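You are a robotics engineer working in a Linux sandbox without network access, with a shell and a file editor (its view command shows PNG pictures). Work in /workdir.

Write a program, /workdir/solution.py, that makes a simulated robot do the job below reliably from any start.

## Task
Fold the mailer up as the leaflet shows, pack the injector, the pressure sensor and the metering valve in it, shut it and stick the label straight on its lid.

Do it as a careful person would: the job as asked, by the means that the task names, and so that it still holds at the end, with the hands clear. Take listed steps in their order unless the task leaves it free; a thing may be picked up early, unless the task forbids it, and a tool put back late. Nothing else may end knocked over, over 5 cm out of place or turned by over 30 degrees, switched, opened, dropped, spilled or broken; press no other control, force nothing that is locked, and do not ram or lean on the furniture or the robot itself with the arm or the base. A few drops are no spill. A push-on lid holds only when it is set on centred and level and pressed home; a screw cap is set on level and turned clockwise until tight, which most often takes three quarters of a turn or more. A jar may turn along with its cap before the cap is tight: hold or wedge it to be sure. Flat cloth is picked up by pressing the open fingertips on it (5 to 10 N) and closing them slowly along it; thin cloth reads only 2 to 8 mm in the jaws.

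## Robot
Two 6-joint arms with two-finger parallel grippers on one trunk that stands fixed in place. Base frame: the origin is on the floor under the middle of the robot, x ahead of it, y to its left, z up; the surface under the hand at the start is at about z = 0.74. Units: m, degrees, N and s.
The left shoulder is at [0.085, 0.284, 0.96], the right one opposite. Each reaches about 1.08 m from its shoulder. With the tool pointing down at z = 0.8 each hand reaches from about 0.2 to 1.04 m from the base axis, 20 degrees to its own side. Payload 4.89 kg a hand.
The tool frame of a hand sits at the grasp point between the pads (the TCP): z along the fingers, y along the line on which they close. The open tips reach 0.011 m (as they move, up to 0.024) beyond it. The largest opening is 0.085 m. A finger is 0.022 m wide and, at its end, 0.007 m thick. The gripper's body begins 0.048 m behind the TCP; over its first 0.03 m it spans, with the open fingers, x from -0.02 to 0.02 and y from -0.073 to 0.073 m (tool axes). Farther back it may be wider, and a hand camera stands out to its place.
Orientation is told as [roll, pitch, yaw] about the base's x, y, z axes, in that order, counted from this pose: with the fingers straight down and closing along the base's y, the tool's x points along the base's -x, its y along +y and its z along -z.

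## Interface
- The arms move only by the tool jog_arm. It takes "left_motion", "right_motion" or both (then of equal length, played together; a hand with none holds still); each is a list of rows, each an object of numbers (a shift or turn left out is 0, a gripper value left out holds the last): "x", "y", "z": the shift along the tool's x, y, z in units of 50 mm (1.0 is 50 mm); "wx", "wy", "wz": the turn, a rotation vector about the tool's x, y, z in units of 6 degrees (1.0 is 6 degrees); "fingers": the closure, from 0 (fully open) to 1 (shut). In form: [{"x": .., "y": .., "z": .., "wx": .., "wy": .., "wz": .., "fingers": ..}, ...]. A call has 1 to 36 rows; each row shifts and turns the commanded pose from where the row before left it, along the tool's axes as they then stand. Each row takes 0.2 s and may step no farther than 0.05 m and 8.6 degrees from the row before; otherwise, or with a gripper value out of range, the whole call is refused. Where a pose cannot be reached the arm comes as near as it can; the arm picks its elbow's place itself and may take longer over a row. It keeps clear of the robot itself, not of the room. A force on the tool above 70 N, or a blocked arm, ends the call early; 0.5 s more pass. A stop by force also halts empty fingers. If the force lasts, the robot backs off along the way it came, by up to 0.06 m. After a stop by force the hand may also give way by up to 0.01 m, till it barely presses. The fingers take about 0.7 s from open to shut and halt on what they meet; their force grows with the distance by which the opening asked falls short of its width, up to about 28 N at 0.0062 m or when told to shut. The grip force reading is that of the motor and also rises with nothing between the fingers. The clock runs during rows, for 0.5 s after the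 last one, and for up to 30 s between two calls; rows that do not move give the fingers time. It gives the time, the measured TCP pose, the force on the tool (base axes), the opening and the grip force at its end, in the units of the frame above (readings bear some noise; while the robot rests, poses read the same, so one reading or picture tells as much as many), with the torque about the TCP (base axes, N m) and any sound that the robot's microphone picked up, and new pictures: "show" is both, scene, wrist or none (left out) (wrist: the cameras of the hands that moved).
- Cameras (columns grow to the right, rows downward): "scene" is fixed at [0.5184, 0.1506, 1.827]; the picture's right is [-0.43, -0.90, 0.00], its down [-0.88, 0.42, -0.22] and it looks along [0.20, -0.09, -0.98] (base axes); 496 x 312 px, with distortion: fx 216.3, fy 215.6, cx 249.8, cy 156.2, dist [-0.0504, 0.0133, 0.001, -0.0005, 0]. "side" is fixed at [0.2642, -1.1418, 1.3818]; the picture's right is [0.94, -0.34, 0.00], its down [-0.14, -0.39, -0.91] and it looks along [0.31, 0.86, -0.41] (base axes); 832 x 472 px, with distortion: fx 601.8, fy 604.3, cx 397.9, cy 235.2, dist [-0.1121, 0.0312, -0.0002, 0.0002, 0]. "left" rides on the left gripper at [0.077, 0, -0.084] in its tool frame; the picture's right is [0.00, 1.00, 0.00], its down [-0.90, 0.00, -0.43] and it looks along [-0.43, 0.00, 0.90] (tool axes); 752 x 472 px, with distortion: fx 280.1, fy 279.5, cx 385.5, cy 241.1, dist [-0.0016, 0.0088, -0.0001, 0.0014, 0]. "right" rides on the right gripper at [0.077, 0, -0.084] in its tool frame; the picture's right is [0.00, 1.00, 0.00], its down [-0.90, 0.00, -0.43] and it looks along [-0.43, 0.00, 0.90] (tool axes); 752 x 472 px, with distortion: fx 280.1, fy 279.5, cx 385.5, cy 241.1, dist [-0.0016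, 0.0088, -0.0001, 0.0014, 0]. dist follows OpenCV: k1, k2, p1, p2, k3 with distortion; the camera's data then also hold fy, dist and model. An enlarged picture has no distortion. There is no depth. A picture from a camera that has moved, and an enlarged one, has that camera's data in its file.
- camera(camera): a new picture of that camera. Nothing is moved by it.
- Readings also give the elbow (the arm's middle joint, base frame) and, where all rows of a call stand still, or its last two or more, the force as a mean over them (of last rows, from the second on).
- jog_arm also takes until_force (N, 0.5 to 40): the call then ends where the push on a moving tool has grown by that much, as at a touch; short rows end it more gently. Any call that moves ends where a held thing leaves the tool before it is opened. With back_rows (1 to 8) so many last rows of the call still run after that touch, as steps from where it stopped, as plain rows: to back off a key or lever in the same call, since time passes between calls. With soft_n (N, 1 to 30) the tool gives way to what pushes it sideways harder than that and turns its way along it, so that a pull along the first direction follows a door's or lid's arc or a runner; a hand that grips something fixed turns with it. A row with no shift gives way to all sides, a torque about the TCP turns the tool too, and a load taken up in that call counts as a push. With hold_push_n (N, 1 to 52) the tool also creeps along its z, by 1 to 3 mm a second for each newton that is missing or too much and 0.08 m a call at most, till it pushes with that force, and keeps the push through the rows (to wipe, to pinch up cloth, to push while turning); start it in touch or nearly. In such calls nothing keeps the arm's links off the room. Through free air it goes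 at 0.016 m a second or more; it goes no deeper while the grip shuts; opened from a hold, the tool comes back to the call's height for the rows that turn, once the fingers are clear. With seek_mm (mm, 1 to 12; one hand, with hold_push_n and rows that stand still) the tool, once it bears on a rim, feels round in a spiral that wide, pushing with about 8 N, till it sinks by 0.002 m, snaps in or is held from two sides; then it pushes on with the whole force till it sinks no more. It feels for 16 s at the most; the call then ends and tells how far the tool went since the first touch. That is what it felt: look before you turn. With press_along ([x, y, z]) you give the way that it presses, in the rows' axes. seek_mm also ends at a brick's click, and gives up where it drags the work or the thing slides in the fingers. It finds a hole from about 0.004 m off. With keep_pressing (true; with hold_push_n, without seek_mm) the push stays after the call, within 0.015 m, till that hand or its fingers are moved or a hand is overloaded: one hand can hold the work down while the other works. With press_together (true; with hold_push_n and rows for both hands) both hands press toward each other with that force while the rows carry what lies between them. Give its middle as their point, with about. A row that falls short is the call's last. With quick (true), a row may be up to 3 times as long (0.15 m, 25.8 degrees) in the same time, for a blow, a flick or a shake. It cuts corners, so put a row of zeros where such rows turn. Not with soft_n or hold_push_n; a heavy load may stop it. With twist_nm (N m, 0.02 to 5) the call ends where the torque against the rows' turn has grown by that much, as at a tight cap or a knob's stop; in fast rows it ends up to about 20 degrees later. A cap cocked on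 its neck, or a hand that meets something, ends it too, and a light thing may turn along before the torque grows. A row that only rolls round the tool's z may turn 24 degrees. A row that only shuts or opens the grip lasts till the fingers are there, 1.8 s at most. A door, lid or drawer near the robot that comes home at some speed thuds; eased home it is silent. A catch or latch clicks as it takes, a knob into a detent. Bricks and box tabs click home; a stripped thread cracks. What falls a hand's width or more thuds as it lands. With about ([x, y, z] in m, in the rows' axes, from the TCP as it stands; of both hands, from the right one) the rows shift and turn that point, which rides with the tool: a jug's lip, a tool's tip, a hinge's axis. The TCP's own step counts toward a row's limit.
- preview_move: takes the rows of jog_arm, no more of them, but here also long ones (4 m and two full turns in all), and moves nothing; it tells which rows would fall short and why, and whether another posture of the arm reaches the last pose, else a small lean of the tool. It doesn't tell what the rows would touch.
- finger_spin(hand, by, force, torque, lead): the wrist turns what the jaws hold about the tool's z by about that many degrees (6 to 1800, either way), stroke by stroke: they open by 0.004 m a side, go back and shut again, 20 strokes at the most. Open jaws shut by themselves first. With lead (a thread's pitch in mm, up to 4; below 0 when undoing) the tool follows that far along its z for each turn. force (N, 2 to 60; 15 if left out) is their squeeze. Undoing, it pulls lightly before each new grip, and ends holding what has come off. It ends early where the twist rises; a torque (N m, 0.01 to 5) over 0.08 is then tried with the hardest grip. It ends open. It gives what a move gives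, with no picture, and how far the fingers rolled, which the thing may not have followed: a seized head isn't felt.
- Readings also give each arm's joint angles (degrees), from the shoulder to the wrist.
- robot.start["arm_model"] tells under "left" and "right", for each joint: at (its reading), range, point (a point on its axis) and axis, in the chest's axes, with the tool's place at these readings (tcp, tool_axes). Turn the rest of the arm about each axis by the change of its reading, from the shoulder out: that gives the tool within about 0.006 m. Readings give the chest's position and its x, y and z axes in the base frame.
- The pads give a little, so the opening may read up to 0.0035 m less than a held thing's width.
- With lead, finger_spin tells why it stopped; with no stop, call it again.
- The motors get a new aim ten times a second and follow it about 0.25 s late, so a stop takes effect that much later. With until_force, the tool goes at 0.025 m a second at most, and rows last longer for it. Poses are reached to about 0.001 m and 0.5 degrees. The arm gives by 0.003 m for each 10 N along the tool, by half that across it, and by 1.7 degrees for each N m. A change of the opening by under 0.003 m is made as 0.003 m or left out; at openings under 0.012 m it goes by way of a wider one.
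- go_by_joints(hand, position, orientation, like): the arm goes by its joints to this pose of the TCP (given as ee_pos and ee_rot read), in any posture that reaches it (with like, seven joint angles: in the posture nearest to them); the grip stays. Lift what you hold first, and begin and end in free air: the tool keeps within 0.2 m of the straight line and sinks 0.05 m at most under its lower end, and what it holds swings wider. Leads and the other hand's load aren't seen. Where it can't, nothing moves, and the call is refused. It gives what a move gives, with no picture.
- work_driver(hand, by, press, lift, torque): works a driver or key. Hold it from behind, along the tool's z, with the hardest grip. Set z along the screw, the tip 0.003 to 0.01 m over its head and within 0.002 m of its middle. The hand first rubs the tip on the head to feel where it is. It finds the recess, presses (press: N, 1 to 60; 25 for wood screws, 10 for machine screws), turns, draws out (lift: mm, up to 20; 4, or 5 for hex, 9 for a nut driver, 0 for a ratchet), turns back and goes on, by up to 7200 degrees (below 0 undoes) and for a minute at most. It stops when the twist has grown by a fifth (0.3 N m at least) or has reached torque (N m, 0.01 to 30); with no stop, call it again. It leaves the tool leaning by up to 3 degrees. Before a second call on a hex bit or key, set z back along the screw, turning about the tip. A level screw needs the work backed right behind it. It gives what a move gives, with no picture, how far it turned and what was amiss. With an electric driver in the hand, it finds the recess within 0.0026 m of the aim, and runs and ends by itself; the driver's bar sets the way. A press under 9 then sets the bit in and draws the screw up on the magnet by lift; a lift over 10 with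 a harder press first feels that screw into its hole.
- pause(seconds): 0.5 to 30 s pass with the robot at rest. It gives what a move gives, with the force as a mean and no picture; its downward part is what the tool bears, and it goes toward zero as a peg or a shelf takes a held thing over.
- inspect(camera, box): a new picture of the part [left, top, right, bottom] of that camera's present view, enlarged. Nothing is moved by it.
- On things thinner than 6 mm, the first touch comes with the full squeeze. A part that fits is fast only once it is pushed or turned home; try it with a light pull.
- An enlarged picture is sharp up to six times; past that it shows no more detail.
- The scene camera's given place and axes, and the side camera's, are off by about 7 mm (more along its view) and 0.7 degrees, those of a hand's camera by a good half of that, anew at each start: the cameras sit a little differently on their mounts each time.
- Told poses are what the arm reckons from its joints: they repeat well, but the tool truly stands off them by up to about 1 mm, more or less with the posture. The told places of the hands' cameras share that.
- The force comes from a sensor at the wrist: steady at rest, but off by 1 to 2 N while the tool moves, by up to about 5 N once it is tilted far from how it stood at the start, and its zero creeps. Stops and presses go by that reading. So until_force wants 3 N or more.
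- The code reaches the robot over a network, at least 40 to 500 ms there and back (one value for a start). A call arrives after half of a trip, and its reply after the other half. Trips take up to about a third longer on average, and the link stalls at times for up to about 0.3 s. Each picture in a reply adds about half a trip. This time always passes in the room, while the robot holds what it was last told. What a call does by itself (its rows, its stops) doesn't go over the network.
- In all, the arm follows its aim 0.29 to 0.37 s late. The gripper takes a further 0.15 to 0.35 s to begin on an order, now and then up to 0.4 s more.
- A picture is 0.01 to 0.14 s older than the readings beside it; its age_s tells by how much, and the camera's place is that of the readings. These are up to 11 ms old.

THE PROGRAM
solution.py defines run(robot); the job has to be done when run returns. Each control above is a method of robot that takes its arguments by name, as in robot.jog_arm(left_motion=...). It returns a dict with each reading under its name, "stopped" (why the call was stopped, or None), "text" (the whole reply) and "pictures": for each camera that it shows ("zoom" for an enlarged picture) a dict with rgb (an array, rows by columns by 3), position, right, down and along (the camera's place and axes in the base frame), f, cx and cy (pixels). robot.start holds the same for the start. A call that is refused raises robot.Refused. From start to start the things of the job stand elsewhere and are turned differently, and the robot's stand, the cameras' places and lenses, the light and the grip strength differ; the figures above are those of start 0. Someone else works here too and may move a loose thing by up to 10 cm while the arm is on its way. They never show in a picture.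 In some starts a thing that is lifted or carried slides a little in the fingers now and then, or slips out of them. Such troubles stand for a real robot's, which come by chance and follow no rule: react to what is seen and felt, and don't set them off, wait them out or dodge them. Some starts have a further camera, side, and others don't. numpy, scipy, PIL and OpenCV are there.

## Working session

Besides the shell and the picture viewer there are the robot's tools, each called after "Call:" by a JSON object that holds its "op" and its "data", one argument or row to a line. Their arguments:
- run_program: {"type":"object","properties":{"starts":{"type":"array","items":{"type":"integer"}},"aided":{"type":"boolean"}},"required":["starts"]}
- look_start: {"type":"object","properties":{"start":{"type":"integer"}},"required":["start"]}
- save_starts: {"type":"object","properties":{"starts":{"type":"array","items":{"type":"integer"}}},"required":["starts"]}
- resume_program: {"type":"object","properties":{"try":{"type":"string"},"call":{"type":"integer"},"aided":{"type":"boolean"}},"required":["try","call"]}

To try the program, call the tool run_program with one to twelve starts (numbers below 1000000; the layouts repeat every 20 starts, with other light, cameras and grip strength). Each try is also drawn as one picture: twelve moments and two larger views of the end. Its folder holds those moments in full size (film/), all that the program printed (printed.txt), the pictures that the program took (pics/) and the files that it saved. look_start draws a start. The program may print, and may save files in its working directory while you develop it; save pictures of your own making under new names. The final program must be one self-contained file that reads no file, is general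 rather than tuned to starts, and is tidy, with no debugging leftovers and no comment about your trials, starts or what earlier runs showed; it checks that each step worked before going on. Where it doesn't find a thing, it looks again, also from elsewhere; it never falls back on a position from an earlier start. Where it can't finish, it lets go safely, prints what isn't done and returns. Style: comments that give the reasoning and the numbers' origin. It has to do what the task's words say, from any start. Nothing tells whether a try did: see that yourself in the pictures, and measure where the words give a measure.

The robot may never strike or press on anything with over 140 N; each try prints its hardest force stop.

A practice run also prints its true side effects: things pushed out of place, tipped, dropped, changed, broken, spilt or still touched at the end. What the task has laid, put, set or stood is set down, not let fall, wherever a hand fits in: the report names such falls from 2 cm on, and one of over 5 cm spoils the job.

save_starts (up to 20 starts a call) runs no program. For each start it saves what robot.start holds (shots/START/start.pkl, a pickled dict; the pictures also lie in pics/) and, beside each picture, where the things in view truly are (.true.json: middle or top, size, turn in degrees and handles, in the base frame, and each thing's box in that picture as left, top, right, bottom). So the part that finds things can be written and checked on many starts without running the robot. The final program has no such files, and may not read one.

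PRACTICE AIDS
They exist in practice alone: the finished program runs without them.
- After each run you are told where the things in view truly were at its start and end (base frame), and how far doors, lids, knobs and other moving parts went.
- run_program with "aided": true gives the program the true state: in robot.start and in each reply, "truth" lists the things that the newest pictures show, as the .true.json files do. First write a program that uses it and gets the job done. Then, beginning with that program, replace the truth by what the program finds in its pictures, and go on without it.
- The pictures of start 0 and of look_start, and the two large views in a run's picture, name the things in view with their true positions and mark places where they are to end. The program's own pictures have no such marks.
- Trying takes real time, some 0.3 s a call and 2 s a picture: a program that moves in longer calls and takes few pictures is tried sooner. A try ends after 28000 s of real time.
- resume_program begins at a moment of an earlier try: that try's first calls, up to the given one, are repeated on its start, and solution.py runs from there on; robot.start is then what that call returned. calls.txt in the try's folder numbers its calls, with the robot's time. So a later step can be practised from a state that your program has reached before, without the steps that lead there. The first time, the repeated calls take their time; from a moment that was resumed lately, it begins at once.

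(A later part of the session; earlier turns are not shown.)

View /workdir/v/a.png

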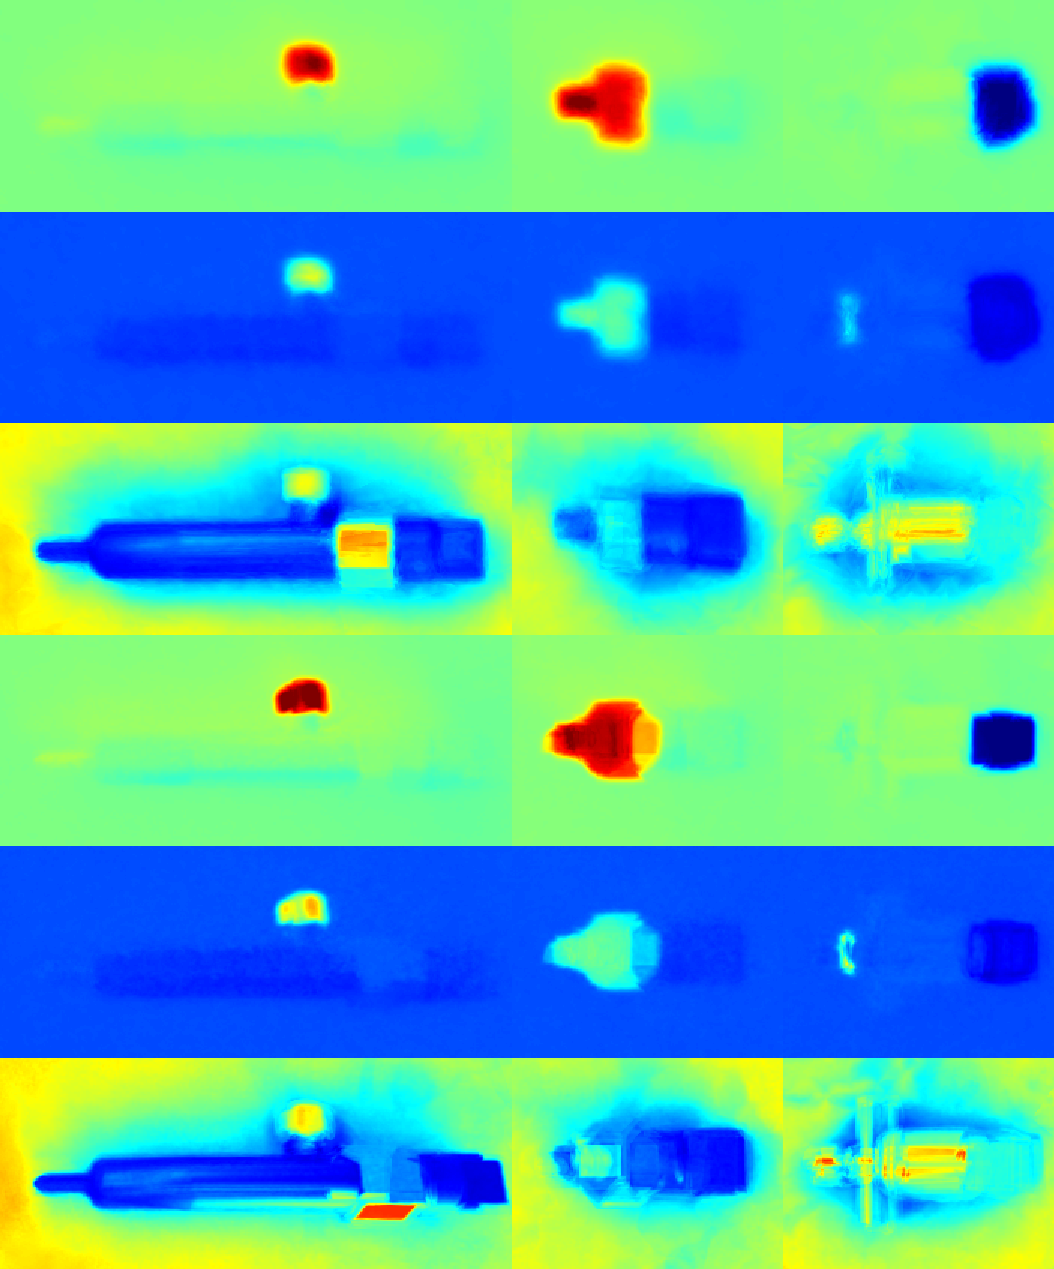

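```bash
cd /workdir && ls f src && cat f/a_core.py f/b_rig.py
```

```text
f:
a_core.py
b_rig.py
c_card.py
d_eye.py
e_job.py
g_parts.py
h_place.py

src:
box.py
e1.py
e2.py
e3.py
e4.py
label.py
lib.py
lid.py
pack.py
r1.py
r2.py
r3.py
r4.py
r5.py
r6.py
r7.py
r8.py
r8_label_ok.py
roll.py
s1.py
walls.py
"""Fold a roll-end mailer, pack three parts in it, shut it and label it.

Lengths are in mm and angles in degrees. Heights count from the table top. Places on the mailer
are (u, v, z): u to the right along its base, v toward its lid, both from the middle of the base.
A side s is +1 for the right end and the right hand, -1 for the left.
"""
import itertools
import math
import re

import cv2
import numpy as np
from scipy.spatial import KDTree
from scipy.spatial.transform import Rotation

TABLE_TOP = np.array([0.0, 0.0, 0.74])    # m, in the base frame; given with the task
HAND = {1: 'right', -1: 'left'}
UP = np.array([0.0, 0.0, 1.0])
DOWN = np.diag([-1.0, 1.0, -1.0])         # tool axes with the fingers straight down
OPEN = 85                                 # the gripper's largest opening
PAD_HALF_WIDTH, PAD_THICKNESS = 11.0, 6.7
CAMERA_ON_TOOL = np.array([77.0, 0.0, -84.0])
CAMERA_TILT = 25.5                        # between a hand camera's view and the fingers


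class GiveUp(Exception):
    """A step that the rest of the job rests on could not be done."""


# ---------------------------------------------------------------- geometry

def V(*a):
    return np.array(a, float)


def sind(a):
    return math.sin(math.radians(a))


def cosd(a):
    return math.cos(math.radians(a))


def wrap(a, period=360):
    return (a + period / 2) % period - period / 2


def unit(a):
    return a / np.linalg.norm(a)


def turned(rotvec):
    return cv2.Rodrigues(np.radians(np.asarray(rotvec, float)))[0]


def rot(axis, angle):
    return turned(np.eye(3)['xyz'.index(axis)] * angle)


def tool(toward=0, lean=0, spin=0):
    """Tool axes in a frame. The wrist leans toward 0: right, 90: back, -90: front. With no spin
    the fingers close along u and the camera is at the front."""
    return turned(V(-sind(toward), cosd(toward), 0) * lean) @ rot('z', 90 + spin) @ DOWN


def sided(s, toward=0, lean=0, spin=0):
    """As tool() for the right side, and its mirror image for the left."""
    return tool(toward if s > 0 else 180 - toward, lean, s * spin)


def tip_reach(gap):
    """How far the fingertips stand beyond the TCP. They swing on 57.5 mm links, from 11 mm when
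    open to 24 mm when shut."""
    return math.sqrt(57.5 ** 2 - (gap / 2 - 5.7) ** 2) - 33.5


class Frame:
    """A level frame at a thing, in which hand poses are laid out."""

    def __init__(self, x, y, yaw, z=0.0):
        self.origin, self.yaw, self.axes = V(x, y, z), yaw, rot('z', yaw)

    def world(self, p):
        return self.origin + np.asarray(p, float) @ self.axes.T

    def local(self, p):
        return (np.asarray(p, float) - self.origin) @ self.axes

    def at(self, p, axes, gap=0.0, on=None, finger=None):
        """The waypoint (TCP, tool axes, opening) that puts the middle of the fingertips at p.
        on: the normal of a surface through p, on which the tips' nearest edge is to rest instead.
        finger: a direction that picks the one finger whose tip is meant."""
        p = np.asarray(p, float)
        if on is not None:
            half = PAD_THICKNESS + gap / 2 if finger is None else PAD_THICKNESS / 2
            p = p + on * (PAD_HALF_WIDTH * abs(on @ axes[:, 0]) + half * abs(on @ axes[:, 1]))
        if finger is not None:
            p = p - axes[:, 1] * np.sign(axes[:, 1] @ finger) * (gap + PAD_THICKNESS) / 2
        return self.world(p - axes[:, 2] * tip_reach(gap)), self.axes @ axes, gap


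def viewpoint(eye, target, yaw=0):
    """The waypoint that puts a hand's camera at eye and shows the target 14 degrees above the
    picture's middle, where the open fingers don't hide it."""
    sight, right = unit(target - eye), rot('z', yaw) @ V(0, 1, 0)
    right = unit(right - sight * (right @ sight))
    along = turned(right * (CAMERA_TILT - 14)) @ sight
    axes = np.column_stack([np.cross(right, along), right, along])
    return eye - axes @ CAMERA_ON_TOOL, axes, OPEN


# ---------------------------------------------------------------- the arms

class Bump(Exception):
    """A hand was stopped by something in its way."""


class Rig:
    """Moves the hands through waypoints (TCP, tool axes, opening). What a waypoint leaves out or
    gives as None stays as it was, so () is a fifth of a second at rest."""

    def __init__(self, robot):
        self.robot, self.reply = robot, robot.start
        self.aim = {s: self.pose(s) for s in HAND}
        self.clicks = 0

    def pose(self, s):
        roll, pitch, yaw = self.reply[HAND[s] + '_ee_rot']
        return ((V(*self.reply[HAND[s] + '_ee_pos']) - TABLE_TOP) * 1000,
                rot('z', yaw) @ rot('y', pitch) @ rot('x', roll) @ DOWN)

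    def force(self, s):
        return V(*self.reply[HAND[s] + '_contact_force'])

    def gap(self, s):
        return self.reply[HAND[s] + '_finger_gap'] * 1000

    def tip(self, s):
        p, axes = self.pose(s)
        return p + axes[:, 2] * tip_reach(min(max(self.gap(s), 0), OPEN))

    def sync(self, s):
        """Takes the measured pose for the commanded one, which stops and presses change."""
        self.aim[s] = self.pose(s)

    def subdivide(self, paths, step, turn):
        """The same paths in steps short enough for a row, as many for one hand as for the other."""
        fine, now = {s: [] for s in paths}, dict(self.aim)
        for i in range(max(map(len, paths.values()))):
            legs, count = {}, 1
            for s, path in paths.items():
                p, axes, gap = (*(path[i] if i < len(path) else ()), None, None, None)[:3]
                p0, axes0 = now[s]
                now[s] = (p0 if p is None else p, axes0 if axes is None else axes)
                shift, swing = now[s][0] - p0, Rotation.from_matrix(axes0.T @ now[s][1]).as_rotvec(degrees=True)
                count = max(count, math.ceil(max(np.linalg.norm(shift) / step, np.linalg.norm(swing) / turn) - 1e-6))
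                legs[s] = p0, axes0, shift, swing, gap
            for s, (p0, axes0, shift, swing, gap) in legs.items():
                fine[s] += [(p0 + shift * k, axes0 @ turned(swing * k), gap) for k in np.arange(1, count + 1) / count]
        return fine

    def rows(self, s, path):
        rows, (p0, axes0) = [], self.aim[s]
        for p, axes, gap in path:
            swing = Rotation.from_matrix(axes0.T @ axes).as_rotvec(degrees=True)
            rows.append(dict(zip(('x', 'y', 'z', 'wx', 'wy', 'wz'), np.r_[(p - p0) @ axes0 / 50, swing / 6].tolist())))
            if gap is not None:
                rows[-1]['fingers'] = float(np.clip(1 - gap / OPEN, 0, 1))
            p0, axes0 = p, axes
        return rows

    def move(self, paths, step=40, turn=8, carrying=False, **options):
        """Plays a path for each side in paths. Returns None, 'touch' where until_force ended it,
        or 'lost' where the thing it was carrying left the fingers."""
        paths, restarts = self.subdivide(paths, step, turn), 0
        while any(paths.values()):
            motions = {HAND[s] + '_motion': self.rows(s, path[:36]) for s, path in paths.items()}
            self.reply = self.robot.jog_arm(**motions, **options)
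            self.clicks += 'click' in self.reply['text']
            stopped = self.reply['stopped']
            DEV.reply(self, paths, options)  #dev
            if not stopped:
                self.aim.update({s: path[:36][-1][:2] for s, path in paths.items()})
                paths = {s: path[36:] for s, path in paths.items()}
                continue
            for s in HAND:
                self.sync(s)
            if 'as was asked' in stopped:
                return 'touch'
            if 'left the tool' not in stopped or restarts > 5:
                raise Bump(stopped)
            if carrying:
                return 'lost'
            # Card that slides out from between the fingers also counts as a loss, and is none.
            row = re.search(r'row (\d+)', stopped)
            done, restarts = int(row.group(1)) - 1 if row else 0, restarts + 1
            paths = self.subdivide({s: path[done:] or path[-1:] for s, path in paths.items()}, step, turn)
        return None

    def go(self, s, *path, **options):
        return self.move({s: list(path)}, **options)

    def press(self, s, force, *path, **options):
        """Pushes straight down with that force, along a path or on the spot till the hand is next moved."""
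        down = (-UP @ self.aim[s][1]).tolist()
        if path:
            self.go(s, *path, hold_push_n=force, press_along=down, **options)
        else:
            self.go(s, *[()] * options.get('rows', 5), hold_push_n=force, press_along=down, keep_pressing=True)

    def lift_off(self, s, height=110, gap=None):
        """Ends a press. The commanded pose is only known again once the hand is free."""
        self.sync(s)
        p = self.aim[s][0]
        self.go(s, (p + 45 * UP,), (), step=9)
        self.sync(s)
        self.go(s, (p + height * UP, None, gap))
```

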